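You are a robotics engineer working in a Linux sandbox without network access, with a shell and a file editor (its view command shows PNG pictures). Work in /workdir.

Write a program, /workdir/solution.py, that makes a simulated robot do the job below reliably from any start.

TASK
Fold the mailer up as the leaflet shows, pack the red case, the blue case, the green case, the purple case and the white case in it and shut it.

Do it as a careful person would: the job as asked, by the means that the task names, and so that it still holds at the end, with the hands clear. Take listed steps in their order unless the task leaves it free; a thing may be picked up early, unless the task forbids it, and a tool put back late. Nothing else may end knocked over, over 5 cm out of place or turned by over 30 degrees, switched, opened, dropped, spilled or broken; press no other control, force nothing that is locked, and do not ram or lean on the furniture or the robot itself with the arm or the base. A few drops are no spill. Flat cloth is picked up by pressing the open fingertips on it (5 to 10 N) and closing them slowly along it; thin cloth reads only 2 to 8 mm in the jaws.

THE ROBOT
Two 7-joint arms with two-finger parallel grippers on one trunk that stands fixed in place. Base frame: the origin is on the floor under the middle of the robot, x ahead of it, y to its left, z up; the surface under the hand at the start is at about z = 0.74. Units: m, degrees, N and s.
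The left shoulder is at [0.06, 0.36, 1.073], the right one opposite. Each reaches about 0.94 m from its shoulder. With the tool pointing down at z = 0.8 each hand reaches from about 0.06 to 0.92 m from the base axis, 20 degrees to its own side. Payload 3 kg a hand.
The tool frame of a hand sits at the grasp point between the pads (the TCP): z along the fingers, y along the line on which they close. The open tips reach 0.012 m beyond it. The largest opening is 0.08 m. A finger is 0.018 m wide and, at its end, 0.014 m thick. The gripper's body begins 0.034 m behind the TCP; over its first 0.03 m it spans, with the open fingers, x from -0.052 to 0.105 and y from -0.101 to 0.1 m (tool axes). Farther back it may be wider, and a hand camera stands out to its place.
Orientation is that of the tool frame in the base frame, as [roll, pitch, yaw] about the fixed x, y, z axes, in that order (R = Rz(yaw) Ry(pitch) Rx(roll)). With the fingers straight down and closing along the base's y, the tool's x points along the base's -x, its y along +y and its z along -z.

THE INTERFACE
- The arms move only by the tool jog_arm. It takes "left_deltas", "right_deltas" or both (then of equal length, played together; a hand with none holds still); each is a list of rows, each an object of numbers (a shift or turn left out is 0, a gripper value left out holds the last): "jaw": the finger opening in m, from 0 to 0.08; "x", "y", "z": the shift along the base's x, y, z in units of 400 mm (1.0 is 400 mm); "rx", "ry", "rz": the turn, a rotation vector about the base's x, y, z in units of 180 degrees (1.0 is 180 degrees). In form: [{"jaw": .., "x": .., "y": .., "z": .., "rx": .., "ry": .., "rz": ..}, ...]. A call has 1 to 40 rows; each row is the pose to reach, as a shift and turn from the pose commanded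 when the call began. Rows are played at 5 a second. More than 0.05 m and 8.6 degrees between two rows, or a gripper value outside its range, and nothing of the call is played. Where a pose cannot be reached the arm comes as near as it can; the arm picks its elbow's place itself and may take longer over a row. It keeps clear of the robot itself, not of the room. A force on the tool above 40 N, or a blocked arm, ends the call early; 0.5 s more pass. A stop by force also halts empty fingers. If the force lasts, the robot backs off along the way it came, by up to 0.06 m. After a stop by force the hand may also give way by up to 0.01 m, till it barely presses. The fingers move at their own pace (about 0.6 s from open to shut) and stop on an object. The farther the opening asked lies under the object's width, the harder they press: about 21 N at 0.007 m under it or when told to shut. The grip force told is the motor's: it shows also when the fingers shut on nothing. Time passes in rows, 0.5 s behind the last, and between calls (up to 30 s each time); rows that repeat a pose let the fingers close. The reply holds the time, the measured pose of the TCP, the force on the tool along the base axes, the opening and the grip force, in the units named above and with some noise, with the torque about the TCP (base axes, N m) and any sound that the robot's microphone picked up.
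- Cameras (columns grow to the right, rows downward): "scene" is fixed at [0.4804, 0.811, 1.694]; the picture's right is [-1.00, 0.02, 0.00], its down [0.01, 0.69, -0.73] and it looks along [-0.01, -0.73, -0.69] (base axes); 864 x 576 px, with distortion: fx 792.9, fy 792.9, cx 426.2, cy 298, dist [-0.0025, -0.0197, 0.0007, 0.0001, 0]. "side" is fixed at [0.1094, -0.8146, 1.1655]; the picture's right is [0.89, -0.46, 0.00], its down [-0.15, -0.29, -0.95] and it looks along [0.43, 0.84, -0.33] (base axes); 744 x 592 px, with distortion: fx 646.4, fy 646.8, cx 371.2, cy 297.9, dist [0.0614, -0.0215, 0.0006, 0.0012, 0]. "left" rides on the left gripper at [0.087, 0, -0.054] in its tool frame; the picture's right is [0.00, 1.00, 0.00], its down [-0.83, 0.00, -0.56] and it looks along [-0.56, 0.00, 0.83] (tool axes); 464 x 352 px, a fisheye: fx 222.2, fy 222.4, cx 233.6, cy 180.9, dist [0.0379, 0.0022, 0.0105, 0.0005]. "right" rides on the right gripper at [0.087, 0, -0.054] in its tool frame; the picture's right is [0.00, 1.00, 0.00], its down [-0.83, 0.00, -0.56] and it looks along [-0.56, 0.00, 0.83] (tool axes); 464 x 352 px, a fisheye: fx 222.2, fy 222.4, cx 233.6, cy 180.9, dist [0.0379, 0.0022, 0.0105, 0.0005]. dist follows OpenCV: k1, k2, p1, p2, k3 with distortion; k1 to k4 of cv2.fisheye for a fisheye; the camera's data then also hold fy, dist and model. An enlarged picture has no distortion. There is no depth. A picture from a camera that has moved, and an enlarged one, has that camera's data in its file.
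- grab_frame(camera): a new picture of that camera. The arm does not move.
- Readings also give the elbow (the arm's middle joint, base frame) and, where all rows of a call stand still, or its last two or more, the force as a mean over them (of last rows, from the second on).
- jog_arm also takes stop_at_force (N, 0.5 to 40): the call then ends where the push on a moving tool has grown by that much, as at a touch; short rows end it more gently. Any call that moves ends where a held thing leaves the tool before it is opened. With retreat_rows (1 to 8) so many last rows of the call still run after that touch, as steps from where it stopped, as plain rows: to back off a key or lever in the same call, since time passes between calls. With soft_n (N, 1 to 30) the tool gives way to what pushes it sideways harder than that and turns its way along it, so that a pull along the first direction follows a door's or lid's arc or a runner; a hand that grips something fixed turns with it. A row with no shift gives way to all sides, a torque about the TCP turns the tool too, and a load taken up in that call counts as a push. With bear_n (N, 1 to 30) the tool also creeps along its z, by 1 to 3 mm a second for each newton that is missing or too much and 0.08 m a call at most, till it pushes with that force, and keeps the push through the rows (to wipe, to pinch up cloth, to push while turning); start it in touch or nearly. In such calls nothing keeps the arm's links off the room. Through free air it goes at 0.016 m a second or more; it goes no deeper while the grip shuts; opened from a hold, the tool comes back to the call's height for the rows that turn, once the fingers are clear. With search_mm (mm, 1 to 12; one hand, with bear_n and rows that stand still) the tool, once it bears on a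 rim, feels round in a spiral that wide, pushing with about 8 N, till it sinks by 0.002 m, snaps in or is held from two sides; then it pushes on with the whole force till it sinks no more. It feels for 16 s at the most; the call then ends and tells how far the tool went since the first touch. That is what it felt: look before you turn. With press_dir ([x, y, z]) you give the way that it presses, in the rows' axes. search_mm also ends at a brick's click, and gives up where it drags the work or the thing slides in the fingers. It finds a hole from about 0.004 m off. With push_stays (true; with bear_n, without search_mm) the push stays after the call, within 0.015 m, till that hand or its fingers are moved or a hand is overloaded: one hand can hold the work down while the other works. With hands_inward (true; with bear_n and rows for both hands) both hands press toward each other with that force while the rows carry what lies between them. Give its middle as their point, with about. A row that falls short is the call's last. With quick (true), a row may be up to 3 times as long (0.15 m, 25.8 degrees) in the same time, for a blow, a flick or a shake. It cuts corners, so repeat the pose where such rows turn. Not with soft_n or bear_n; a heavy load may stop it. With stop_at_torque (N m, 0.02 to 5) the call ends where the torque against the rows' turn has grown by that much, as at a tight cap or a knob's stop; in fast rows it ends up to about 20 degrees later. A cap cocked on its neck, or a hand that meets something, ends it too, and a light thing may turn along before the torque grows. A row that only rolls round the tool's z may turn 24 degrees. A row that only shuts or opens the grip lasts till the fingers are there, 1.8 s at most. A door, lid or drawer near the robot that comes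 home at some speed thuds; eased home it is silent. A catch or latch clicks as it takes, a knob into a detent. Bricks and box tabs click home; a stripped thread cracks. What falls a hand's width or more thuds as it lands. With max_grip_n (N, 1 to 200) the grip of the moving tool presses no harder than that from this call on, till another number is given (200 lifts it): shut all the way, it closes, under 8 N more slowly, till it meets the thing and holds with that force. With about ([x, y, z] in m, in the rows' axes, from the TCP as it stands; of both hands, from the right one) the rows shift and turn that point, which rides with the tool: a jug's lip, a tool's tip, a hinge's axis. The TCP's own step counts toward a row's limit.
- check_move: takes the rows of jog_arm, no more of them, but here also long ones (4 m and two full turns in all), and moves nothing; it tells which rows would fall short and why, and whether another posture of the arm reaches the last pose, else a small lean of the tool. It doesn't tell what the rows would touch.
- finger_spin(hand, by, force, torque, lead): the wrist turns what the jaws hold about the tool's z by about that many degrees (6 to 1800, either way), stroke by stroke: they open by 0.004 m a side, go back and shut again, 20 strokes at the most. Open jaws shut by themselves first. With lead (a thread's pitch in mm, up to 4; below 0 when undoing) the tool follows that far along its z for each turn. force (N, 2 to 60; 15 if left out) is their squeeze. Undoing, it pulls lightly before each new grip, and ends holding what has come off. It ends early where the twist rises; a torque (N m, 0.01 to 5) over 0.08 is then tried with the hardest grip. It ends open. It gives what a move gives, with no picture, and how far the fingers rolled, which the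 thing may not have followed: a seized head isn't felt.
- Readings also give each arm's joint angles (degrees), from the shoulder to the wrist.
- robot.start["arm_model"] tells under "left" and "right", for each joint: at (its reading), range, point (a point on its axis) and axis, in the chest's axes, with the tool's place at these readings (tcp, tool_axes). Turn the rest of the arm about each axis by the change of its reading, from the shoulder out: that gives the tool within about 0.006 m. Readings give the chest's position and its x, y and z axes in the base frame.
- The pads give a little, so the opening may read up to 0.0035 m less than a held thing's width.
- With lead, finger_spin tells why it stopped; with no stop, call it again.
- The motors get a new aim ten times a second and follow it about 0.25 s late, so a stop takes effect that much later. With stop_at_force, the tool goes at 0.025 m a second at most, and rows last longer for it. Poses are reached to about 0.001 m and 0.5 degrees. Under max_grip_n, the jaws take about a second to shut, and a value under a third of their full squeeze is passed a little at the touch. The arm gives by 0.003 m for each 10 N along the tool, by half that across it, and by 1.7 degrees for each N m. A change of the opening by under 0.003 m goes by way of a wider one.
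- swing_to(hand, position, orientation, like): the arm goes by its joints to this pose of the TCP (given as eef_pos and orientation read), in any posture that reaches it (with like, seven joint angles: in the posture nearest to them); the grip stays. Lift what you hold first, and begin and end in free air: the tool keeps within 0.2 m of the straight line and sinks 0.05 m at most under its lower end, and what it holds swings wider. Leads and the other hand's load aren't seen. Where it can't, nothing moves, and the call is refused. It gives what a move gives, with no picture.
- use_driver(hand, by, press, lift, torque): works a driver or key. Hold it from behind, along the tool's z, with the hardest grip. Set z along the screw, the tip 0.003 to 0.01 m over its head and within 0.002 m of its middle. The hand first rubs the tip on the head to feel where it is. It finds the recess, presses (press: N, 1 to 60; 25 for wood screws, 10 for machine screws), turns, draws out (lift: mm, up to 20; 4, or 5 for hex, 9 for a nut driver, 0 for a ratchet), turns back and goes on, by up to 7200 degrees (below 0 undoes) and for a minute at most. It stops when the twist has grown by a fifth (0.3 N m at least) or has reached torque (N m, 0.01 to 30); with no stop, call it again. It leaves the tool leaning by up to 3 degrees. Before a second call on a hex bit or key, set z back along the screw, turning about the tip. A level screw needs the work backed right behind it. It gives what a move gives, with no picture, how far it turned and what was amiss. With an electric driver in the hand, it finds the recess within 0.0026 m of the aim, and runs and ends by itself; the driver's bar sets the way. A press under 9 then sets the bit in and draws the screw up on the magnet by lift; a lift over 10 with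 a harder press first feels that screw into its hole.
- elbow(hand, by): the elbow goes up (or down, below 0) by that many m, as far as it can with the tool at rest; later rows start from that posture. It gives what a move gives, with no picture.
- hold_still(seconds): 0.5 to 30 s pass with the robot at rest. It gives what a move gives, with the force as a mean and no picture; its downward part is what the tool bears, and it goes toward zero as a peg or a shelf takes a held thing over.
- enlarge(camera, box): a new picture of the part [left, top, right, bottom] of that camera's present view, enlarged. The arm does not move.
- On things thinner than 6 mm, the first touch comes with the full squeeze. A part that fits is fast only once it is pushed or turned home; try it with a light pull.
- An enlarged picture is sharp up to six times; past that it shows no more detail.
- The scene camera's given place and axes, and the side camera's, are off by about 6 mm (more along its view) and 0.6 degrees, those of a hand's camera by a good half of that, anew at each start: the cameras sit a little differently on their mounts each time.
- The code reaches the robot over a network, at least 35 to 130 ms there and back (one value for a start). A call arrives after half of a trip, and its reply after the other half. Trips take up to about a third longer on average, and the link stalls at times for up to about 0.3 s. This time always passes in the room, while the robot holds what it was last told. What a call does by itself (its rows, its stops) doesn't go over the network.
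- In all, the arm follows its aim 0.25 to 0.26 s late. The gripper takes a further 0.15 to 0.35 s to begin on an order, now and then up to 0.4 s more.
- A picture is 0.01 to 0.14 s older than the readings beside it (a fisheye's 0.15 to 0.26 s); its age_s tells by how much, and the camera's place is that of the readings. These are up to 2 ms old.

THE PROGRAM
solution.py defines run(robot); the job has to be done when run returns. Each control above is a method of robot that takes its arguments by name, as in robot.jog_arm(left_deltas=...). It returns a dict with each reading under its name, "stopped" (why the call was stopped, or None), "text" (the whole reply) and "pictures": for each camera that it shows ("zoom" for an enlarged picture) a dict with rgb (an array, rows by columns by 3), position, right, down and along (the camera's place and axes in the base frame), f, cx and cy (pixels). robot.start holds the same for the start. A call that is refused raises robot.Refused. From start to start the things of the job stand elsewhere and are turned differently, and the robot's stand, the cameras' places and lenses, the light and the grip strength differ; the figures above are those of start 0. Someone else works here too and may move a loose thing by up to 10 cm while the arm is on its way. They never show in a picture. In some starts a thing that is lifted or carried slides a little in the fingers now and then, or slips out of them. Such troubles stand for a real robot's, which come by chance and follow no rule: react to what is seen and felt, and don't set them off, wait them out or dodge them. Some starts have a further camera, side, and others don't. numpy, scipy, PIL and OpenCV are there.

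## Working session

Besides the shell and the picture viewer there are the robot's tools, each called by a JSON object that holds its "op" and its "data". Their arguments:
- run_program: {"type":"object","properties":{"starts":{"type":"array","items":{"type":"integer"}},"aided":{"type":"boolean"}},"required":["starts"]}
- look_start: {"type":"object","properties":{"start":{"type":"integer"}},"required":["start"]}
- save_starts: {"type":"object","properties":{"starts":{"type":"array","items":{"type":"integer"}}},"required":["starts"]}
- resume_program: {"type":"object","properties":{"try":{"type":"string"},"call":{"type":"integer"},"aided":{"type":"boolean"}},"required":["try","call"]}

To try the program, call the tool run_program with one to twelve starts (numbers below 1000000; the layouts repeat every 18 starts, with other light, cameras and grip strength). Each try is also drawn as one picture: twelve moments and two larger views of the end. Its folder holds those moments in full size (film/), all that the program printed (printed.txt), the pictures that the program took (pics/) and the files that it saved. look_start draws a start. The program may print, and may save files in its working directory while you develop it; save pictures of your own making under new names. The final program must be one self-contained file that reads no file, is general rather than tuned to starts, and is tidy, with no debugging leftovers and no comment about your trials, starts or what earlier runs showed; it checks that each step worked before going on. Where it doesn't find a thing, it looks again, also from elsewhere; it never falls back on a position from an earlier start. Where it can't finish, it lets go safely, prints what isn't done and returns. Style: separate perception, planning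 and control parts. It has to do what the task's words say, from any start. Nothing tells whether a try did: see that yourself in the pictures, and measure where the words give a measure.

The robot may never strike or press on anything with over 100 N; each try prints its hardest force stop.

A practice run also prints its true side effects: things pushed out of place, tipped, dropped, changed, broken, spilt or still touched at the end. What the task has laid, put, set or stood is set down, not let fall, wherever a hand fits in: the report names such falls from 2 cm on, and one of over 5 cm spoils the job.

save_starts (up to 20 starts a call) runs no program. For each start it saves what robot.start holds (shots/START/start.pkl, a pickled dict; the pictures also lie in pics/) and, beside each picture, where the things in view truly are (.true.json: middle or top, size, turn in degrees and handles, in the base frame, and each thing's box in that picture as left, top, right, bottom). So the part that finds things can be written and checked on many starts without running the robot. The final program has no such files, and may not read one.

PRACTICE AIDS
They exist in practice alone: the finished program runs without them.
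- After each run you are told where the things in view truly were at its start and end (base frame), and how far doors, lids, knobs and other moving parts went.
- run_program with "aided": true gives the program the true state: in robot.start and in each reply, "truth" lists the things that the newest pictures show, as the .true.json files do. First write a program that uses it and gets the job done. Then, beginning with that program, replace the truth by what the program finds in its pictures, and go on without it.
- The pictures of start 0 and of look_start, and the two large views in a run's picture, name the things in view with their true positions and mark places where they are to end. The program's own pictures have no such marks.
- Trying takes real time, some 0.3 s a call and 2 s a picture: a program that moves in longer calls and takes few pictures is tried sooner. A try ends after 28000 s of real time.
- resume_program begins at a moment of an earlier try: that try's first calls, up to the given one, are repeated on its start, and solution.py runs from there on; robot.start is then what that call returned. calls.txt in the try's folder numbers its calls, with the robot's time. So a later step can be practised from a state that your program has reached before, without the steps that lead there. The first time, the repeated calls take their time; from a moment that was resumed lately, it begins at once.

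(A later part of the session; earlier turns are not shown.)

{"op": "run_program", "data": {"starts": [7,10,13,19,20,23], "aided": true}}

```text
start 7: the program ran to its end; ended at 1101 s after 481 calls; force stops 0; side effects: none; picture: runs/073_start7/film.png
truly, at the start (base frame, m): mailer middle [0.642, 0.082, 0.741], turned -83.0 degrees; red case middle [0.598, 0.284, 0.753], turned -169.0 degrees; mailer inside top [0.643, 0.083, 0.743], turned -83.0 degrees; blue case middle [0.788, 0.307, 0.753], turned 107.0 degrees; green case middle [0.861, 0.273, 0.753], turned 75.0 degrees; purple case middle [0.737, -0.12, 0.753], turned -52.0 degrees; white case middle [0.659, -0.12, 0.753], turned -176.0 degrees; mailer right front ear middle [0.58, -0.041, 0.741], turned to 0.0 degrees (shut 90.0, open 0.0); mailer right side middle [0.655, -0.032, 0.741], turned to 0.0 degrees (shut 90.0, open 0.0); mailer inner wall middle [0.524, 0.068, 0.741], turned to -0.0 degrees (shut 90.0, open 0.0); mailer left front ear middle [0.553, 0.188, 0.741], turned to 0.0 degrees (shut 90.0, open 0.0); mailer wall top middle [0.545, 0.071, 0.741], turned to -0.0 degrees (shut 90.0, open 0.0); mailer front wall middle [0.567, 0.074, 0.741], turned to -0.0 degrees (shut 90.0, open 0.0); wooden cloth tray middle [0.714, -0.27, 0.76], turned -90.0 degrees; mailer left side middle [0.628, 0.197, 0.741], turned to 0.0 degrees (shut 90.0, open 0.0); mailer right back ear middle [0.729, -0.023, 0.741], turned to 0.0 degrees (shut 90.0, open 0.0)
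truly, at the end (base frame, m): mailer middle [0.563, 0.102, 0.741], turned -57.0 degrees; red case middle [0.522, 0.132, 0.756], turned -148.0 degrees; mailer inside top [0.565, 0.103, 0.743], turned -57.0 degrees; blue case middle [0.562, 0.158, 0.756], turned -146.0 degrees; green case middle [0.612, 0.079, 0.756], turned 122.0 degrees; purple case middle [0.573, 0.054, 0.756], turned -57.0 degrees; white case middle [0.57, 0.106, 0.756], turned -148.0 degrees; mailer left lid wing middle [0.578, 0.221, 0.821], turned to 87.4 degrees (shut 90.0, open 0.0); mailer lid flap middle [0.631, 0.145, 0.87], turned to 87.9 degrees (shut 90.0, open 0.0); mailer lid middle [0.639, 0.151, 0.818], turned to 43.0 degrees (shut 90.0, open 0.0); mailer right lid wing middle [0.677, 0.066, 0.821], turned to 88.1 degrees (shut 90.0, open 0.0); mailer right side middle [0.615, 0.021, 0.76], turned to 90.1 degrees (shut 90.0, open 0.0); mailer right front ear middle [0.558, 0.012, 0.76], turned to 89.5 degrees (shut 90.0, open 0.0); mailer left back ear middle [0.568, 0.195, 0.76], turned to 88.2 degrees (shut 90.0, open 0.0); mailer right back ear middle [0.649, 0.068, 0.76], turned to 88.2 degrees (shut 90.0, open 0.0); mailer back wall middle [0.623, 0.14, 0.754], turned to 41.6 degrees (shut 90.0, open 0.0)
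truly, parts that move: mailer right front ear turns from 90 (shut) to 0 (open) degrees: 0 at the start, -63.1 to 146.5 on the way, 89.5 at the end; mailer right side turns from 90 (shut) to 0 (open) degrees: 0 at the start, 0 to 155.5 on the way, 90.1 at the end; mailer inner wall turns from 90 (shut) to 0 (open) degrees: -0 at the start, -0.1 to 101.2 on the way, 95.5 at the end; mailer left front ear turns from 90 (shut) to 0 (open) degrees: 0 at the start, -68 to 147.3 on the way, 89.5 at the end; mailer wall top turns from 90 (shut) to 0 (open) degrees: -0 at the start, -0.3 to 98.7 on the way, 83.3 at the end; mailer front wall turns from 90 (shut) to 0 (open) degrees: -0 at the start, -0.1 to 91.5 on the way, 89.2 at the end; mailer left side turns from 90 (shut) to 0 (open) degrees: 0 at the start, 0 to 157 on the way, 90.2 at the end; mailer right back ear turns from 90 (shut) to 0 (open) degrees: 0 at the start, -63 to 155.9 on the way, 88.2 at the end
Looking again: the fingers found nothing to stand on
FAILED it did not work in 4 tries

start 10: the program ran to its end; ended at 1131 s after 503 calls; force stops 0; side effects: none; picture: runs/073_start10/film.png
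truly, at the start (base frame, m): mailer middle [0.6, -0.054, 0.741], turned -79.0 degrees; red case middle [0.487, 0.157, 0.753], turned 23.0 degrees; mailer inside top [0.601, -0.053, 0.743], turned -79.0 degrees; blue case middle [0.717, 0.18, 0.753], turned 103.0 degrees; green case middle [0.788, 0.208, 0.753], turned -72.0 degrees; purple case middle [0.496, -0.229, 0.753], turned -119.0 degrees; white case middle [0.822, -0.175, 0.753], turned -138.0 degrees; wooden cloth tray middle [0.614, -0.37, 0.76], turned -90.0 degrees; claw ring pattern middle [0.611, 0.437, 0.766], turned -99.0 degrees; mailer right front ear middle [0.548, -0.181, 0.741], turned to 0.0 degrees (shut 90.0, open 0.0); mailer right side middle [0.622, -0.167, 0.741], turned to 0.0 degrees (shut 90.0, open 0.0); claw ring pattern middle [0.611, 0.479, 0.766], turned -87.0 degrees; mailer right back ear middle [0.695, -0.152, 0.741], turned to 0.0 degrees (shut 90.0, open 0.0); mailer left side middle [0.577, 0.059, 0.741], turned to 0.0 degrees (shut 90.0, open 0.0); mailer left front ear middle [0.503, 0.044, 0.741], turned to 0.0 degrees (shut 90.0, open 0.0); mailer left back ear middle [0.65, 0.073, 0.741], turned to 0.0 degrees (shut 90.0, open 0.0)
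truly, at the end (base frame, m): mailer middle [0.49, -0.019, 0.741], turned -94.0 degrees; red case middle [0.481, 0.028, 0.756], turned -4.0 degrees; mailer inside top [0.492, -0.019, 0.743], turned -94.0 degrees; blue case middle [0.527, 0.026, 0.756], turned 86.0 degrees; green case middle [0.52, -0.066, 0.756], turned -4.0 degrees; purple case middle [0.47, -0.063, 0.756], turned 176.0 degrees; white case middle [0.5, -0.018, 0.756], turned -93.0 degrees; mailer left side middle [0.497, 0.076, 0.76], turned to 92.0 degrees (shut 90.0, open 0.0); mailer right back ear middle [0.543, -0.099, 0.76], turned to 75.0 degrees (shut 90.0, open 0.0); mailer right lid wing middle [0.619, -0.119, 0.778], turned to 96.4 degrees (shut 90.0, open 0.0); mailer left back ear middle [0.549, 0.051, 0.759], turned to 90.1 degrees (shut 90.0, open 0.0); mailer right side middle [0.483, -0.116, 0.76], turned to 89.5 degrees (shut 90.0, open 0.0); mailer left lid wing middle [0.632, 0.062, 0.778], turned to 95.0 degrees (shut 90.0, open 0.0); mailer left front ear middle [0.442, 0.057, 0.759], turned to 89.5 degrees (shut 90.0, open 0.0); mailer right front ear middle [0.432, -0.089, 0.76], turned to 89.5 degrees (shut 90.0, open 0.0); mailer wall top middle [0.437, -0.015, 0.779], turned to 80.7 degrees (shut 90.0, open 0.0)
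truly, parts that move: mailer right front ear turns from 90 (shut) to 0 (open) degrees: 0 at the start, -60 to 152.1 on the way, 89.5 at the end; mailer right side turns from 90 (shut) to 0 (open) degrees: 0 at the start, 0 to 154.6 on the way, 89.5 at the end; mailer right back ear turns from 90 (shut) to 0 (open) degrees: 0 at the start, -60 to 130.9 on the way, 75 at the end; mailer left side turns from 90 (shut) to 0 (open) degrees: 0 at the start, 0 to 155.1 on the way, 92 at the end; mailer left front ear turns from 90 (shut) to 0 (open) degrees: 0 at the start, -61.8 to 149 on the way, 89.5 at the end; mailer left back ear turns from 90 (shut) to 0 (open) degrees: 0 at the start, -61.7 to 161.7 on the way, 90.1 at the end; mailer front wall turns from 90 (shut) to 0 (open) degrees: -0 at the start, -0 to 91.7 on the way, 89.3 at the end; mailer wall top turns from 90 (shut) to 0 (open) degrees: -0 at the start, -0.1 to 98.9 on the way, 80.7 at the end
Looking again: something was in the way of the case
Looking again: something was in the way of the case
Looking again: something was in the way of the fingers
Looking again: something was in the way of the fingers
Looking again: something was in the way of the fingers
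Looking again: something was in the way of the fingers
Looking again: something was in the way of the fingers
Looking again: something was in the way of the fingers
Looking again: something was in the way of the fingers
Looking again: something was in the way of the fingers
Looking again: something was in the way of the fingers
Looking again: something was in the way of the fingers
Looking again: something was in the way of the fingers
Looking again: something was in the way of the fingers
FAILED the cases could not be moved out of the way

start 13: the program ran to its end; ended at 900 s after 391 calls; force stops 0; side effects: none; picture: runs/073_start13/film.png
truly, at the start (base frame, m): mailer middle [0.659, -0.095, 0.741], turned -107.0 degrees; red case middle [0.594, 0.107, 0.753], turned -44.0 degrees; mailer inside top [0.661, -0.095, 0.743], turned -107.0 degrees; blue case middle [0.77, 0.106, 0.753], turned -120.0 degrees; green case middle [0.7, 0.118, 0.753], turned -161.0 degrees; purple case middle [0.859, -0.291, 0.753], turned -78.0 degrees; white case middle [0.731, -0.323, 0.753], turned -137.0 degrees; mailer right side middle [0.625, -0.205, 0.741], turned to 0.0 degrees (shut 90.0, open 0.0); mailer right back ear middle [0.696, -0.227, 0.741], turned to 0.0 degrees (shut 90.0, open 0.0); mailer right front ear middle [0.552, -0.182, 0.741], turned to 0.0 degrees (shut 90.0, open 0.0); mailer right lid wing middle [0.769, -0.239, 0.741], turned to 0.0 degrees (shut 90.0, open 0.0); mailer left front ear middle [0.62, 0.037, 0.741], turned to 0.0 degrees (shut 90.0, open 0.0); wooden cloth tray middle [0.714, -0.47, 0.76], turned -90.0 degrees; mailer back wall middle [0.731, -0.117, 0.741], turned to -0.0 degrees (shut 90.0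, open 0.0); mailer front wall middle [0.587, -0.073, 0.741], turned to -0.0 degrees (shut 90.0, open 0.0); mailer wall top middle [0.566, -0.066, 0.741], turned to -0.0 degrees (shut 90.0, open 0.0)
truly, at the end (base frame, m): mailer middle [0.592, -0.11, 0.741], turned -90.0 degrees; red case middle [0.574, -0.064, 0.756], turned 0.0 degrees; mailer inside top [0.594, -0.11, 0.743], turned -90.0 degrees; blue case middle [0.618, -0.063, 0.756], turned -90.0 degrees; green case middle [0.619, -0.157, 0.756], turned -90.0 degrees; purple case middle [0.572, -0.156, 0.756], turned 179.0 degrees; white case middle [0.597, -0.112, 0.756], turned -1.0 degrees; mailer right front ear middle [0.539, -0.184, 0.76], turned to 89.5 degrees (shut 90.0, open 0.0); mailer right lid wing middle [0.598, -0.201, 0.765], turned to 95.5 degrees (shut 90.0, open 0.0); mailer right side middle [0.592, -0.206, 0.76], turned to 90.3 degrees (shut 90.0, open 0.0); mailer wall top middle [0.539, -0.11, 0.779], turned to 79.9 degrees (shut 90.0, open 0.0); mailer right back ear middle [0.646, -0.185, 0.76], turned to 89.2 degrees (shut 90.0, open 0.0); mailer lid middle [0.6, -0.11, 0.778], turned to 94.6 degrees (shut 90.0, open 0.0); mailer lid flap middle [0.547, -0.11, 0.763], turned to 84.4 degrees (shut 90.0, open 0.0); mailer inner wall middle [0.543, -0.11, 0.762], turned to 98.8 degrees (shut 90.0, open 0.0); mailer front wall middle [0.536, -0.11, 0.76], turned to 89.3 degrees (shut 90.0, open 0.0)
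truly, parts that move: mailer right side turns from 90 (shut) to 0 (open) degrees: 0 at the start, 0 to 157.5 on the way, 90.3 at the end; mailer right back ear turns from 90 (shut) to 0 (open) degrees: 0 at the start, -69.4 to 157.3 on the way, 89.2 at the end; mailer right front ear turns from 90 (shut) to 0 (open) degrees: 0 at the start, -69.4 to 146.5 on the way, 89.5 at the end; mailer right lid wing turns from 90 (shut) to 0 (open) degrees: 0 at the start, 0 to 161.4 on the way, 95.5 at the end; mailer left front ear turns from 90 (shut) to 0 (open) degrees: 0 at the start, -49.4 to 149.6 on the way, 89.5 at the end; mailer back wall turns from 90 (shut) to 0 (open) degrees: -0 at the start, -5.1 to 90.7 on the way, 90.7 at the end; mailer front wall turns from 90 (shut) to 0 (open) degrees: -0 at the start, -0 to 91.2 on the way, 89.3 at the end; mailer wall top turns from 90 (shut) to 0 (open) degrees: -0 at the start, -0 to 98.7 on the way, 79.9 at the end

start 19: the program ran to its end; ended at 998 s after 428 calls; force stops 1, the hardest at 52 N; side effects: none; picture: runs/073_start19/film.png
truly, at the start (base frame, m): mailer middle [0.562, 0.04, 0.741], turned -105.0 degrees; red case middle [0.412, 0.189, 0.753], turned -14.0 degrees; mailer inside top [0.564, 0.04, 0.743], turned -105.0 degrees; blue case middle [0.744, 0.205, 0.753], turned -24.0 degrees; green case middle [0.631, 0.214, 0.753], turned -130.0 degrees; purple case middle [0.65, -0.19, 0.753], turned 41.0 degrees; white case middle [0.568, -0.203, 0.753], turned -154.0 degrees; mailer left front ear middle [0.518, 0.17, 0.741], turned to 0.0 degrees (shut 90.0, open 0.0); claw ring pattern middle [0.561, 0.437, 0.766], turned -99.0 degrees; mailer left side middle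 [0.591, 0.151, 0.741], turned to 0.0 degrees (shut 90.0, open 0.0); mailer inner wall middle [0.447, 0.07, 0.741], turned to -0.0 degrees (shut 90.0, open 0.0); mailer wall top middle [0.468, 0.065, 0.741], turned to -0.0 degrees (shut 90.0, open 0.0); wooden cloth tray middle [0.564, -0.37, 0.76], turned -90.0 degrees; mailer front wall middle [0.489, 0.059, 0.741], turned to -0.0 degrees (shut 90.0, open 0.0); claw ring pattern middle [0.561, 0.479, 0.766], turned -87.0 degrees; mailer right side middle [0.533, -0.071, 0.741], turned to 0.0 degrees (shut 90.0, open 0.0)
truly, at the end (base frame, m): mailer middle [0.41, 0.007, 0.741], turned -57.0 degrees; red case middle [0.368, 0.036, 0.756], turned 32.0 degrees; mailer inside top [0.412, 0.008, 0.743], turned -57.0 degrees; blue case middle [0.405, 0.062, 0.756], turned 34.0 degrees; green case middle [0.456, -0.018, 0.756], turned -147.0 degrees; purple case middle [0.42, -0.042, 0.756], turned 33.0 degrees; white case middle [0.413, 0.009, 0.756], turned -56.0 degrees; mailer left lid wing middle [0.418, 0.122, 0.825], turned to 91.1 degrees (shut 90.0, open 0.0); mailer lid flap middle [0.473, 0.048, 0.882], turned to 54.6 degrees (shut 90.0, open 0.0); mailer right lid wing middle [0.518, -0.031, 0.825], turned to 96.4 degrees (shut 90.0, open 0.0); mailer lid middle [0.48, 0.052, 0.822], turned to 36.4 degrees (shut 90.0, open 0.0); mailer right side middle [0.463, -0.074, 0.76], turned to 90.4 degrees (shut 90.0, open 0.0); mailer left back ear middle [0.414, 0.1, 0.76], turned to 88.3 degrees (shut 90.0, open 0.0); mailer right front ear middle [0.406, -0.084, 0.76], turned to 89.5 degrees (shut 90.0, open 0.0); mailer wall top middle [0.365, -0.022, 0.779], turned to 80.6 degrees (shut 90.0, open 0.0);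 mailer right back ear middle [0.496, -0.026, 0.76], turned to 88.4 degrees (shut 90.0, open 0.0)
truly, parts that move: mailer left front ear turns from 90 (shut) to 0 (open) degrees: 0 at the start, -63.3 to 148.7 on the way, 89.8 at the end; mailer left side turns from 90 (shut) to 0 (open) degrees: 0 at the start, 0 to 155.6 on the way, 90 at the end; mailer inner wall turns from 90 (shut) to 0 (open) degrees: -0 at the start, -0 to 112.8 on the way, 98.1 at the end; mailer wall top turns from 90 (shut) to 0 (open) degrees: -0 at the start, -0 to 98.6 on the way, 80.6 at the end; mailer front wall turns from 90 (shut) to 0 (open) degrees: -0 at the start, -0 to 91.5 on the way, 89.2 at the end; mailer right side turns from 90 (shut) to 0 (open) degrees: 0 at the start, 0 to 157.4 on the way, 90.4 at the end; mailer right back ear turns from 90 (shut) to 0 (open) degrees: 0 at the start, -69.1 to 162.1 on the way, 88.4 at the end; mailer left back ear turns from 90 (shut) to 0 (open) degrees: 0 at the start, -63.3 to 161.6 on the way, 88.3 at the end
Looking again: something was in the way of the fingers
Looking again: the fingers found nothing to stand on
Looking again: stopped in row 5 (right hand): the force on the tool passed its limit at 52 N (the readings are from after the stop); the commanded pose is now the measured one
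Looking again: the flap would not go in
Looking again: a pose was out of reach
FAILED it did not work in 4 tries

start 20: the program ran to its end; ended at 938 s after 391 calls; force stops 0; side effects: none; picture: runs/073_start20/film.png
truly, at the start (base frame, m): mailer middle [0.475, 0.051, 0.741], turned -59.0 degrees; red case middle [0.431, 0.257, 0.753], turned 66.0 degrees; mailer inside top [0.477, 0.052, 0.743], turned -59.0 degrees; blue case middle [0.532, 0.301, 0.753], turned 43.0 degrees; green case middle [0.66, 0.266, 0.753], turned 142.0 degrees; purple case middle [0.492, -0.165, 0.753], turned 76.0 degrees; white case middle [0.705, -0.128, 0.753], turned -162.0 degrees; claw ring pattern middle [0.561, 0.487, 0.766], turned -99.0 degrees; mailer left lid wing middle [0.548, 0.217, 0.741], turned to 0.0 degrees (shut 90.0, open 0.0); mailer left back ear middle [0.48, 0.188, 0.741], turned to 0.0 degrees (shut 90.0, open 0.0); claw ring pattern middle [0.561, 0.529, 0.766], turned -87.0 degrees; casting flask middle [0.734, 0.48, 0.816], turned 90.0 degrees; claw ring pattern middle [0.561, 0.571, 0.766], turned -95.0 degrees; mailer left side middle [0.416, 0.15, 0.741], turned to 0.0 degrees (shut 90.0, open 0.0); mailer lid flap middle [0.657, 0.159, 0.741], turned to 0.0 degrees (shut 90.0, open 0.0); drilled block middle [0.584, 0.55, 0.747], turned -90.0 degrees
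truly, at the end (base frame, m): mailer middle [0.431, 0.062, 0.741], turned -79.0 degrees; red case middle [0.405, 0.104, 0.756], turned 101.0 degrees; mailer inside top [0.433, 0.063, 0.743], turned -79.0 degrees; blue case middle [0.45, 0.112, 0.756], turned 11.0 degrees; green case middle [0.468, 0.022, 0.756], turned 102.0 degrees; purple case middle [0.423, 0.012, 0.756], turned 101.0 degrees; white case middle [0.439, 0.059, 0.756], turned -79.0 degrees; mailer left lid wing middle [0.478, 0.165, 0.824], turned to 93.1 degrees (shut 90.0, open 0.0); mailer right lid wing middle [0.514, -0.014, 0.824], turned to 94.5 degrees (shut 90.0, open 0.0); mailer lid flap middle [0.496, 0.075, 0.88], turned to 62.7 degrees (shut 90.0, open 0.0); mailer left back ear middle [0.47, 0.147, 0.76], turned to 85.2 degrees (shut 90.0, open 0.0); mailer lid middle [0.509, 0.078, 0.822], turned to 39.0 degrees (shut 90.0, open 0.0); mailer right side middle [0.45, -0.032, 0.76], turned to 91.8 degrees (shut 90.0, open 0.0); mailer left side middle [0.412, 0.158, 0.76], turned to 88.6 degrees (shut 90.0, open 0.0); mailer right back ear middle [0.498, 0.0, 0.759], turned to 88.8 degrees (shut 90.0, open 0.0); mailer right front ear middle [0.393, -0.02, 0.759], turned to 89.5 degrees (shut 90.0, open 0.0)
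truly, parts that move: mailer left lid wing turns from 90 (shut) to 0 (open) degrees: 0 at the start, 0 to 160.4 on the way, 93.1 at the end; mailer left back ear turns from 90 (shut) to 0 (open) degrees: 0 at the start, -71.4 to 134.9 on the way, 85.2 at the end; mailer left side turns from 90 (shut) to 0 (open) degrees: 0 at the start, -0.1 to 158.1 on the way, 88.6 at the end; mailer lid flap turns from 90 (shut) to 0 (open) degrees: 0 at the start, 0 to 111.9 on the way, 62.7 at the end; mailer lid turns from 90 (shut) to 0 (open) degrees: -0 at the start, -0.7 to 69.6 on the way, 39 at the end; mailer back wall turns from 90 (shut) to 0 (open) degrees: -0 at the start, -3.9 to 80.6 on the way, 80.6 at the end; mailer right side turns from 90 (shut) to 0 (open) degrees: 0 at the start, 0 to 157.1 on the way, 91.8 at the end; mailer right front ear turns from 90 (shut) to 0 (open) degrees: 0 at the start, -67.9 to 153.1 on the way, 89.5 at the end
Looking again: the flap would not go in
Looking again: a pose was out of reach
Looking again: a pose was out of reach
Looking again: a pose was out of reach
FAILED it did not work in 4 tries

start 23: the program ran to its end; ended at 1235 s after 531 calls; force stops 2, the hardest at 40 N; side effects: none; picture: runs/073_start23/film.png
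truly, at the start (base frame, m): mailer middle [0.552, 0.009, 0.741], turned -86.0 degrees; red case middle [0.735, 0.208, 0.753], turned 70.0 degrees; mailer inside top [0.554, 0.009, 0.743], turned -86.0 degrees; blue case middle [0.522, 0.197, 0.753], turned -29.0 degrees; green case middle [0.445, 0.223, 0.753], turned -22.0 degrees; purple case middle [0.451, -0.19, 0.753], turned 71.0 degrees; white case middle [0.516, -0.168, 0.753], turned -169.0 degrees; mailer right front ear middle [0.483, -0.11, 0.741], turned to 0.0 degrees (shut 90.0, open 0.0); mailer right side middle [0.559, -0.106, 0.741], turned to 0.0 degrees (shut 90.0, open 0.0); wooden cloth tray middle [0.564, -0.32, 0.76], turned -90.0 degrees; mailer right back ear middle [0.634, -0.101, 0.741], turned to 0.0 degrees (shut 90.0, open 0.0); mailer front wall middle [0.477, 0.004, 0.741], turned to -0.0 degrees (shut 90.0, open 0.0); mailer wall top middle [0.455, 0.003, 0.741], turned to -0.0 degrees (shut 90.0, open 0.0); mailer inner wall middle [0.434, 0.002, 0.741], turned to -0.0 degrees (shut 90.0, open 0.0); mailer right lid wing middle [0.706, -0.086, 0.741], turned to 0.0 degrees (shut 90.0, open 0.0); mailer back wall middle [0.627, 0.014, 0.741], turned to -0.0 degrees (shut 90.0, open 0.0)
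truly, at the end (base frame, m): mailer middle [0.402, 0.04, 0.741], turned -49.0 degrees; red case middle [0.398, 0.096, 0.756], turned 134.0 degrees; mailer inside top [0.403, 0.041, 0.743], turned -49.0 degrees; blue case middle [0.362, 0.068, 0.756], turned 128.0 degrees; green case middle [0.457, 0.024, 0.756], turned 130.0 degrees; purple case middle [0.419, -0.005, 0.756], turned 40.0 degrees; white case middle [0.408, 0.045, 0.756], turned -50.0 degrees; mailer left lid wing middle [0.382, 0.143, 0.82], turned to 92.3 degrees (shut 90.0, open 0.0); mailer right lid wing middle [0.502, 0.005, 0.82], turned to 89.5 degrees (shut 90.0, open 0.0); mailer lid flap middle [0.431, 0.065, 0.869], turned to 79.3 degrees (shut 90.0, open 0.0); mailer lid middle [0.452, 0.083, 0.821], turned to 52.6 degrees (shut 90.0, open 0.0); mailer right side middle [0.465, -0.032, 0.76], turned to 91.6 degrees (shut 90.0, open 0.0); mailer right front ear middle [0.41, -0.05, 0.759], turned to 89.5 degrees (shut 90.0, open 0.0); mailer wall top middle [0.362, 0.005, 0.779], turned to 87.5 degrees (shut 90.0, open 0.0); mailer left back ear middle [0.393, 0.132, 0.759], turned to 88.5 degrees (shut 90.0, open 0.0); mailer right back ear middle [0.492, 0.019, 0.759], turned to 87.7 degrees (shut 90.0, open 0.0)
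truly, parts that move: mailer right front ear turns from 90 (shut) to 0 (open) degrees: 0 at the start, -66.9 to 151.4 on the way, 89.5 at the end; mailer right side turns from 90 (shut) to 0 (open) degrees: 0 at the start, 0 to 156.7 on the way, 91.6 at the end; mailer right back ear turns from 90 (shut) to 0 (open) degrees: 0 at the start, -66.8 to 151.3 on the way, 87.7 at the end; mailer front wall turns from 90 (shut) to 0 (open) degrees: -0 at the start, -0 to 91.6 on the way, 89.2 at the end; mailer wall top turns from 90 (shut) to 0 (open) degrees: -0 at the start, -0.4 to 99.5 on the way, 87.5 at the end; mailer inner wall turns from 90 (shut) to 0 (open) degrees: -0 at the start, -0.5 to 108.2 on the way, 91.4 at the end; mailer right lid wing turns from 90 (shut) to 0 (open) degrees: 0 at the start, 0 to 158 on the way, 89.5 at the end; mailer back wall turns from 90 (shut) to 0 (open) degrees: -0 at the start, -3.8 to 90.7 on the way, 51.2 at the end
Looking again: the finger slipped over the edge of the card
Looking again: stopped in row 28 (left hand): the force on the tool passed its limit at 40 N (the readings are from after the stop); the commanded pose is now the measured one
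Looking again: stopped in row 31 (left hand): the force on the tool passed its limit at 40 N (the readings are from after the stop); the commanded pose is now the measured one
Looking again: a pose was out of reach
Looking again: the flap would not go in
FAILED it did not work in 4 tries
```

```bash
cd /workdir; ./lg 073
```

```text
== 073_start10
  mailer [600.4 -53.6 -78.6] edge [399.1   3.5   0.5] station [484.3 -15.8 -89.5] lead 1
177 428s squeeze_front<fold_front |l y86.1 F24 |r 61,-44.6,19.2 F-2,1,4 j25.2/5 | iw=54 stopped in row 3 (right hand): the held thing left the tool; the commanded pose is now the measured one
180 433s squeeze_front<fold_front |l y86.3 F23 |r 61,-51.1,17.1 F1,-1,4 j27.7/0 | wt=71 iw=102 stopped in row 3 (right hand): the held thing left the tool; the commanded pose is now the measured one
  PRINT Looking again: something was in the way of the case
  PRINT Looking again: something was in the way of the case
  PRINT Looking again: something was in the way of the fingers
  PRINT Looking again: something was in the way of the fingers
  PRINT Looking again: something was in the way of the fingers
  PRINT Looking again: something was in the way of the fingers
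  PRINT Looking again: something was in the way of the fingers
  PRINT Looking again: something was in the way of the fingers
  PRINT Looking again: something was in the way of the fingers
  PRINT Looking again: something was in the way of the fingers
  PRINT Looking again: something was in the way of the fingers
  PRINT Looking again: something was in the way of the fingers
  PRINT Looking again: something was in the way of the fingers
  PRINT Looking again: something was in the way of the fingers
#### FAILED the cases could not be moved out of the way
  PRINT FAILED the cases could not be moved out of the way
  TRUE clicks 2 fw=89 wt=81 iw=98 bw=0 l=17 f=54 s+=90 fe+=90 be+=75 w+=96 s-=92 fe-=90 be-=90 w-=95 | r[-46. -12.  16.] b[-47.  34.  16.] g[45. 33. 16.] p[ 45. -17.  16.] w[-2. 10. 16.]
== 073_start13
  mailer [ 658.7  -95.2 -107.1] edge [500.   0.   0.] station [ 574. -100.  -90.] lead 1
143 365s press_inner_wall<fold_front |l y85.2 F23 |r 61,-42.3,27.6 F0,2,1 j32.6/0 | iw=40 stopped in row 1 (right hand): the held thing left the tool; the commanded pose is now the measured one
372 865s steer<tuck_flap |l y-65.8 F17 |r 62,-26.3,72.1 F0,1,1 j53.5/0 | f=93 M5.1,4.2,-94 t0 stopped in row 13 (right hand): the held thing left the tool; the commanded pose is now the measured one
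373 867s steer<tuck_flap |l y-65.8 F18 |r 61,-23.1,68.7 F0,-0,2 j44.2/4 | f=111 stopped in row 5 (right hand): the held thing left the tool; the commanded pose is now the measured one
374 870s steer<tuck_flap |l y-65.8 F17 |r 61,-20.7,67.1 F0,-0,3 j41.6/3 |  M3.1,5.3,-91 t0 stopped in row 6 (right hand): the held thing left the tool; the commanded pose is now the measured one
378 875s steer<tuck_flap |l y-65.8 F17 |r 63,-23.5,63.6 F-0,0,1 j41.2/2 | l=74 f=102 M5.1,7.2,-90 t0 stopped in row 3 (right hand): the held thing left the tool; the commanded pose is now the measured
#### END 391 900 s
  TRUE clicks 2 fw=89 wt=80 iw=99 bw=91 l=95 f=84 s+=90 fe+=90 be+=89 w+=96 s-=90 fe-=90 be-=89 w-=96 | r[-46. -18.  16.] b[-47.  26.  16.] g[47. 27. 16.] p[ 46. -20.  16.] w[ 2.  5. 16.]
== 073_start19
  mailer [ 562.3   39.9 -104.7] edge [350.   0.   0.] station [435.   5. -90.] lead -1
  PRINT Looking again: something was in the way of the fingers
164 409s press_inner_wall<fold_front |l 61,-44.2,30.8 F3,-11,14 j30.1/1 |r y84.8 F23 | iw=40 stopped in row 6 (left hand): the held thing left the tool; the commanded pose is now the measured one
169 417s squeeze_front<fold_front |l 62,-51.3,16.0 F0,1,2 j11.3/12 |r y85.0 F23 | wt=70 iw=106 stopped in row 3 (left hand): the held thing left the tool; the commanded pose is now the measured one
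  PRINT Looking again: the fingers found nothing to stand on
375 871s lower_lid<shut |l -62,-28.5,86.8 F-0,1,1 j80.1/0 |r 79,-21.9,120.8 F-1,0,5 j13.8/0 | f=64 be-=98 w-=92 M-1.6,-11.6,-64 t0 stopped in row 5 (right hand): passed its at 52 N 
  PRINT Looking again: stopped in row 5 (right hand): the force on the tool passed its limit at 52 N (the readings are from after the stop); the commanded pose is now the measured one
405 941s steer<tuck_flap |l 61,-28.7,72.2 F0,1,2 j70.6/1 |r y-65.6 F14 | l=61 stopped in row 9 (left hand): the held thing left the tool; the commanded pose is now the measured one
406 944s steer<tuck_flap |l 61,-19.8,71.2 F3,1,9 j42.6/4 |r y-65.8 F16 | l=57 f=74 stopped in row 15 (left hand): the held thing left the tool; the commanded pose is now the measured one
410 951s steer<tuck_flap |l 61,-28.5,73.8 F0,2,0 j61.2/1 |r y-65.3 F15 | l=54 f=63 M6.5,-13.0,-57 t0 stopped in row 7 (left hand): the held thing left the tool; the commanded pose is now the measured 
418 972s grip<release_lid |l 61,-22.1,74.8 F-0,-1,2 j80.0/0 |r y-65.3 F18 | l=63 f=66 left hand OOR: row 1 (row 1: the arm can't take that pose from this posture; short by 0.0 m and 3.0 degrees)
  PRINT Looking again: the flap would not go in
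  PRINT Looking again: a pose was out of reach
#### FAILED it did not work in 4 tries
  PRINT FAILED it did not work in 4 tries
  TRUE clicks 2 fw=89 wt=81 iw=98 bw=51 l=36 f=55 s+=90 fe+=90 be+=88 w+=96 s-=90 fe-=90 be-=88 w-=91 | r[-47. -19.  16.] b[-49.  26.  16.] g[46. 25. 16.] p[ 47. -18.  16.] w[-0.  4. 16.]
== 073_start20
  mailer [475.8  50.  -59.1] edge [348.7   3.    0.5] station [433.3  48.8 -89.5] lead -1
164 420s press_inner_wall<fold_front |l 61,-43.4,31.3 F-0,-5,9 j30.8/1 |r y84.8 F24 | iw=36 stopped in row 6 (left hand): the held thing left the tool; the commanded pose is now the measured one
165 421s press_inner_wall<fold_front |l 61,-42.8,32.4 F0,2,3 j30.4/1 |r y84.6 F24 | iw=34 fe-=93 stopped in row 1 (left hand): the held thing left the tool; the commanded pose is now the measured one
168 426s squeeze_front<fold_front |l 62,-44.2,18.2 F-0,-0,2 j39.6/1 |r y84.6 F22 | fw=87 wt=94 stopped in row 3 (left hand): the held thing left the tool; the commanded pose is now the measured one
362 862s steer<tuck_flap |l 62,-23.5,74.4 F-1,0,-0 j57.4/0 |r y-66.3 F16 | l=54 M5.7,-5.3,-82 t0 stopped in row 10 (left hand): the held thing left the tool; the commanded pose is now the measured one
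363 865s steer<tuck_flap |l 63,-19.0,71.9 F2,4,10 j42.2/6 |r y-66.1 F16 | f=67 stopped in row 14 (left hand): the held thing left the tool; the commanded pose is now the measured one
367 873s steer<tuck_flap |l 62,-30.3,76.2 F1,1,2 j62.4/2 |r y-66.4 F16 | l=48 f=65 stopped in row 4 (left hand): the held thing left the tool; the commanded pose is now the measured one
371 884s steer<tuck_flap |l 62,-30.7,73.1 F0,0,1 j79.0/1 |r y-66.5 F15 | f=63 M10.7,-14.5,-75 t0 stopped in row 4 (left hand): the held thing left the tool; the commanded pose is now the measured one
374 893s grip<release_lid |l 62,-18.8,73.9 F-1,-1,2 j80.2/0 |r y-66.5 F15 | f=65 left hand OOR: row 1 (row 1: the arm can't take that pose from this posture; short by 0.0 m and 3.0 degrees)
  PRINT Looking again: the flap would not go in
  PRINT Looking again: a pose was out of reach
  PRINT Looking again: a pose was out of reach
  PRINT Looking again: a pose was out of reach
#### FAILED it did not work in 4 tries
  PRINT FAILED it did not work in 4 tries
  TRUE clicks 2 fw=89 wt=87 iw=92 bw=81 l=39 f=63 s+=92 fe+=90 be+=89 w+=94 s-=89 fe-=89 be-=85 w-=93 | r[-46. -18.  16.] b[-45.  28.  16.] g[46. 29. 16.] p[ 48. -17.  16.] w[ 4.  7. 16.]
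== 073_start23
  mailer [552.9   8.8 -86.3] edge [353.   0.   0.] station [438.  40. -90.] lead -1
162 414s press_inner_wall<fold_front |l 62,-42.9,25.5 F-1,3,2 j30.1/1 |r y84.6 F23 | iw=44 stopped in row 5 (left hand): the held thing left the tool; the commanded pose is now the measured one
165 418s squeeze_front<fold_front |l 62,-44.6,17.2 F-1,3,-0 j41.1/1 |r y84.3 F23 | fw=87 wt=94 stopped in row 3 (left hand): the held thing left the tool; the commanded pose is now the measured one
  PRINT Looking again: the finger slipped over the edge of the card
254 637s crease_flap<flap |l 40,172.1,26.9 F1,0,4 j33.4/0 | l=2 f=42 stopped in row 28 (left hand): passed its at 40 N 
  PRINT Looking again: stopped in row 28 (left hand): the force on the tool passed its limit at 40 N (the readings are from after the stop); the commanded pose is now the measured one
270 673s crease_flap<flap |l 40,167.5,28.2 F1,5,3 j36.0/0 |r y-56.4 F3 | bw=-4 f=107 M1.6,-2.9,-89 t1 stopped in row 31 (left hand): passed its at 40 N 
  PRINT Looking again: stopped in row 31 (left hand): the force on the tool passed its limit at 40 N (the readings are from after the stop); the commanded pose is now the measured one
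387 919s steer<tuck_flap |l 60,-25.2,75.1 F-0,-0,2 j57.4/2 |r y-66.0 F16 | l=57 f=97 M1.8,-1.5,-78 t0 stopped in row 10 (left hand): the held thing left the tool; the commanded pose is now the measure
392 931s steer<tuck_flap |l 62,-28.1,69.8 F-0,-1,2 j62.9/0 |r y-65.8 F14 | iw=95 f=69 M3.6,-10.0,-72 t0 stopped in row 16 (left hand): the held thing left the tool; the commanded pose is now the measu
401 952s grip<release_lid |l 58,-21.2,76.9 F-0,-0,2 j79.7/0 |r y-66.0 F16 | l=66 f=68 M-6.6,-2.5,-69 t0 left hand OOR: row 1 (row 1: the arm can't take that pose from this posture; short by 0.0 m and 
  PRINT Looking again: a pose was out of reach
434 1028s steer<tuck_flap |l 62,-24.4,69.0 F-0,-1,1 j45.7/2 |r y-66.6 F16 | l=59 f=80 stopped in row 18 (left hand): the held thing left the tool; the commanded pose is now the measured one
435 1030s steer<tuck_flap |l 63,-19.2,70.1 F-1,1,6 j37.3/10 |r y-66.6 F16 | l=63 f=90 stopped in row 6 (left hand): the held thing left the tool; the commanded pose is now the measured one
  PRINT Looking again: the flap would not go in
474 1123s steer<tuck_flap |l 61,-28.9,71.4 F-0,0,2 j60.3/1 |r y-66.1 F17 | l=63 f=79 stopped in row 10 (left hand): the held thing left the tool; the commanded pose is now the measured one
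475 1125s steer<tuck_flap |l 61,-23.7,67.9 F-0,-0,1 j43.4/3 |r y-66.0 F16 | f=117 stopped in row 9 (left hand): the held thing left the tool; the commanded pose is now the measured one
479 1132s steer<tuck_flap |l 62,-24.5,65.2 F-2,0,4 j41.0/3 |r y-66.0 F16 | f=125 M2.7,-5.0,-57 t0 stopped in row 3 (left hand): the held thing left the tool; the commanded pose is now the measured one
515 1210s steer<tuck_flap |l 62,-20.4,68.3 F-1,-0,2 j42.1/2 |r y-66.2 F17 | f=125 stopped in row 24 (left hand): the held thing left the tool; the commanded pose is now the measured one
517 1213s steer<tuck_flap |l 62,-22.1,67.2 F-2,0,5 j42.5/3 |r y-66.2 F16 |  stopped in row 3 (left hand): the held thing left the tool; the commanded pose is now the measured one
#### FAILED it did not work in 4 tries
  PRINT FAILED it did not work in 4 tries
  TRUE clicks 2 fw=89 wt=88 iw=91 bw=51 l=53 f=79 s+=92 fe+=90 be+=88 w+=90 s-=92 fe-=90 be-=88 w-=92 | r[-45.  34.  16.] b[-47. -12.  16.] g[48. 31. 16.] p[ 45. -17.  16.] w[ 0.  8. 16.]
== 073_start7
  mailer [641.7  82.4 -83.3] edge [497.   0.   0.] station [582.  80. -90.] lead -1
142 362s press_inner_wall<fold_front |l 62,-42.5,29.7 F1,-5,9 j30.5/1 |r y85.4 F24 | iw=41 M0.4,2.1,-91 t0 stopped in row 6 (left hand): the held thing left the tool; the commanded pose is now the mea
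148 372s squeeze_front<fold_front |l 61,-53.1,16.8 F-0,1,2 j14.2/0 |r y85.1 F24 | wt=79 iw=100 stopped in row 3 (left hand): the held thing left the tool; the commanded pose is now the measured one
215 534s crease_flap<flap |l 40,195.3,23.4 F-1,0,-0 j75.8/0 |  left hand OOR: row 1 (row 1: the arm is stretched; short by 0.005 m and 0.0 degrees)
346 803s steer<tuck_flap |l 62,-26.1,70.1 F-1,-1,2 j56.2/2 |r y-65.8 F15 | f=93 M0.9,-4.9,-87 t0 stopped in row 13 (left hand): the held thing left the tool; the commanded pose is now the measured one
347 806s steer<tuck_flap |l 62,-20.9,68.4 F2,-0,5 j39.8/4 |r y-65.7 F17 | f=126 stopped in row 10 (left hand): the held thing left the tool; the commanded pose is now the measured one
388 885s steer<tuck_flap |l 63,-18.0,73.0 F4,2,13 j41.3/1 |r y-65.4 F17 | l=65 stopped in row 24 (left hand): the held thing left the tool; the commanded pose is now the measured one
394 895s steer<tuck_flap |l 63,-28.9,69.5 F2,1,2 j55.4/2 |r y-65.5 F18 | f=101 stopped in row 10 (left hand): the held thing left the tool; the commanded pose is now the measured one
435 994s steer<tuck_flap |l 62,-27.8,71.6 F-1,2,1 j55.5/2 |r y-65.7 F17 | l=63 f=107 M3.7,-11.1,-73 t0 stopped in row 9 (left hand): the held thing left the tool; the commanded pose is now the measure
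436 996s steer<tuck_flap |l 61,-27.0,68.9 F1,1,0 j48.9/2 |r y-65.7 F17 | wt=83 l=66 f=120 stopped in row 4 (left hand): the held thing left the tool; the commanded pose is now the measured one
438 1001s steer<tuck_flap |l 61,-21.8,66.8 F-1,1,2 j39.4/3 |r y-65.7 F16 | f=134 stopped in row 3 (left hand): the held thing left the tool; the commanded pose is now the measured one
  PRINT Looking again: the fingers found nothing to stand on
#### FAILED it did not work in 4 tries
  PRINT FAILED it did not work in 4 tries
  TRUE clicks 2 fw=89 wt=83 iw=96 bw=42 l=43 f=88 s+=90 fe+=90 be+=88 w+=88 s-=90 fe-=90 be-=88 w-=87 | r[-47. -18.  16.] b[-48.  30.  16.] g[46. 29. 16.] p[ 46. -18.  16.] w[ 0.  8. 16.]
```

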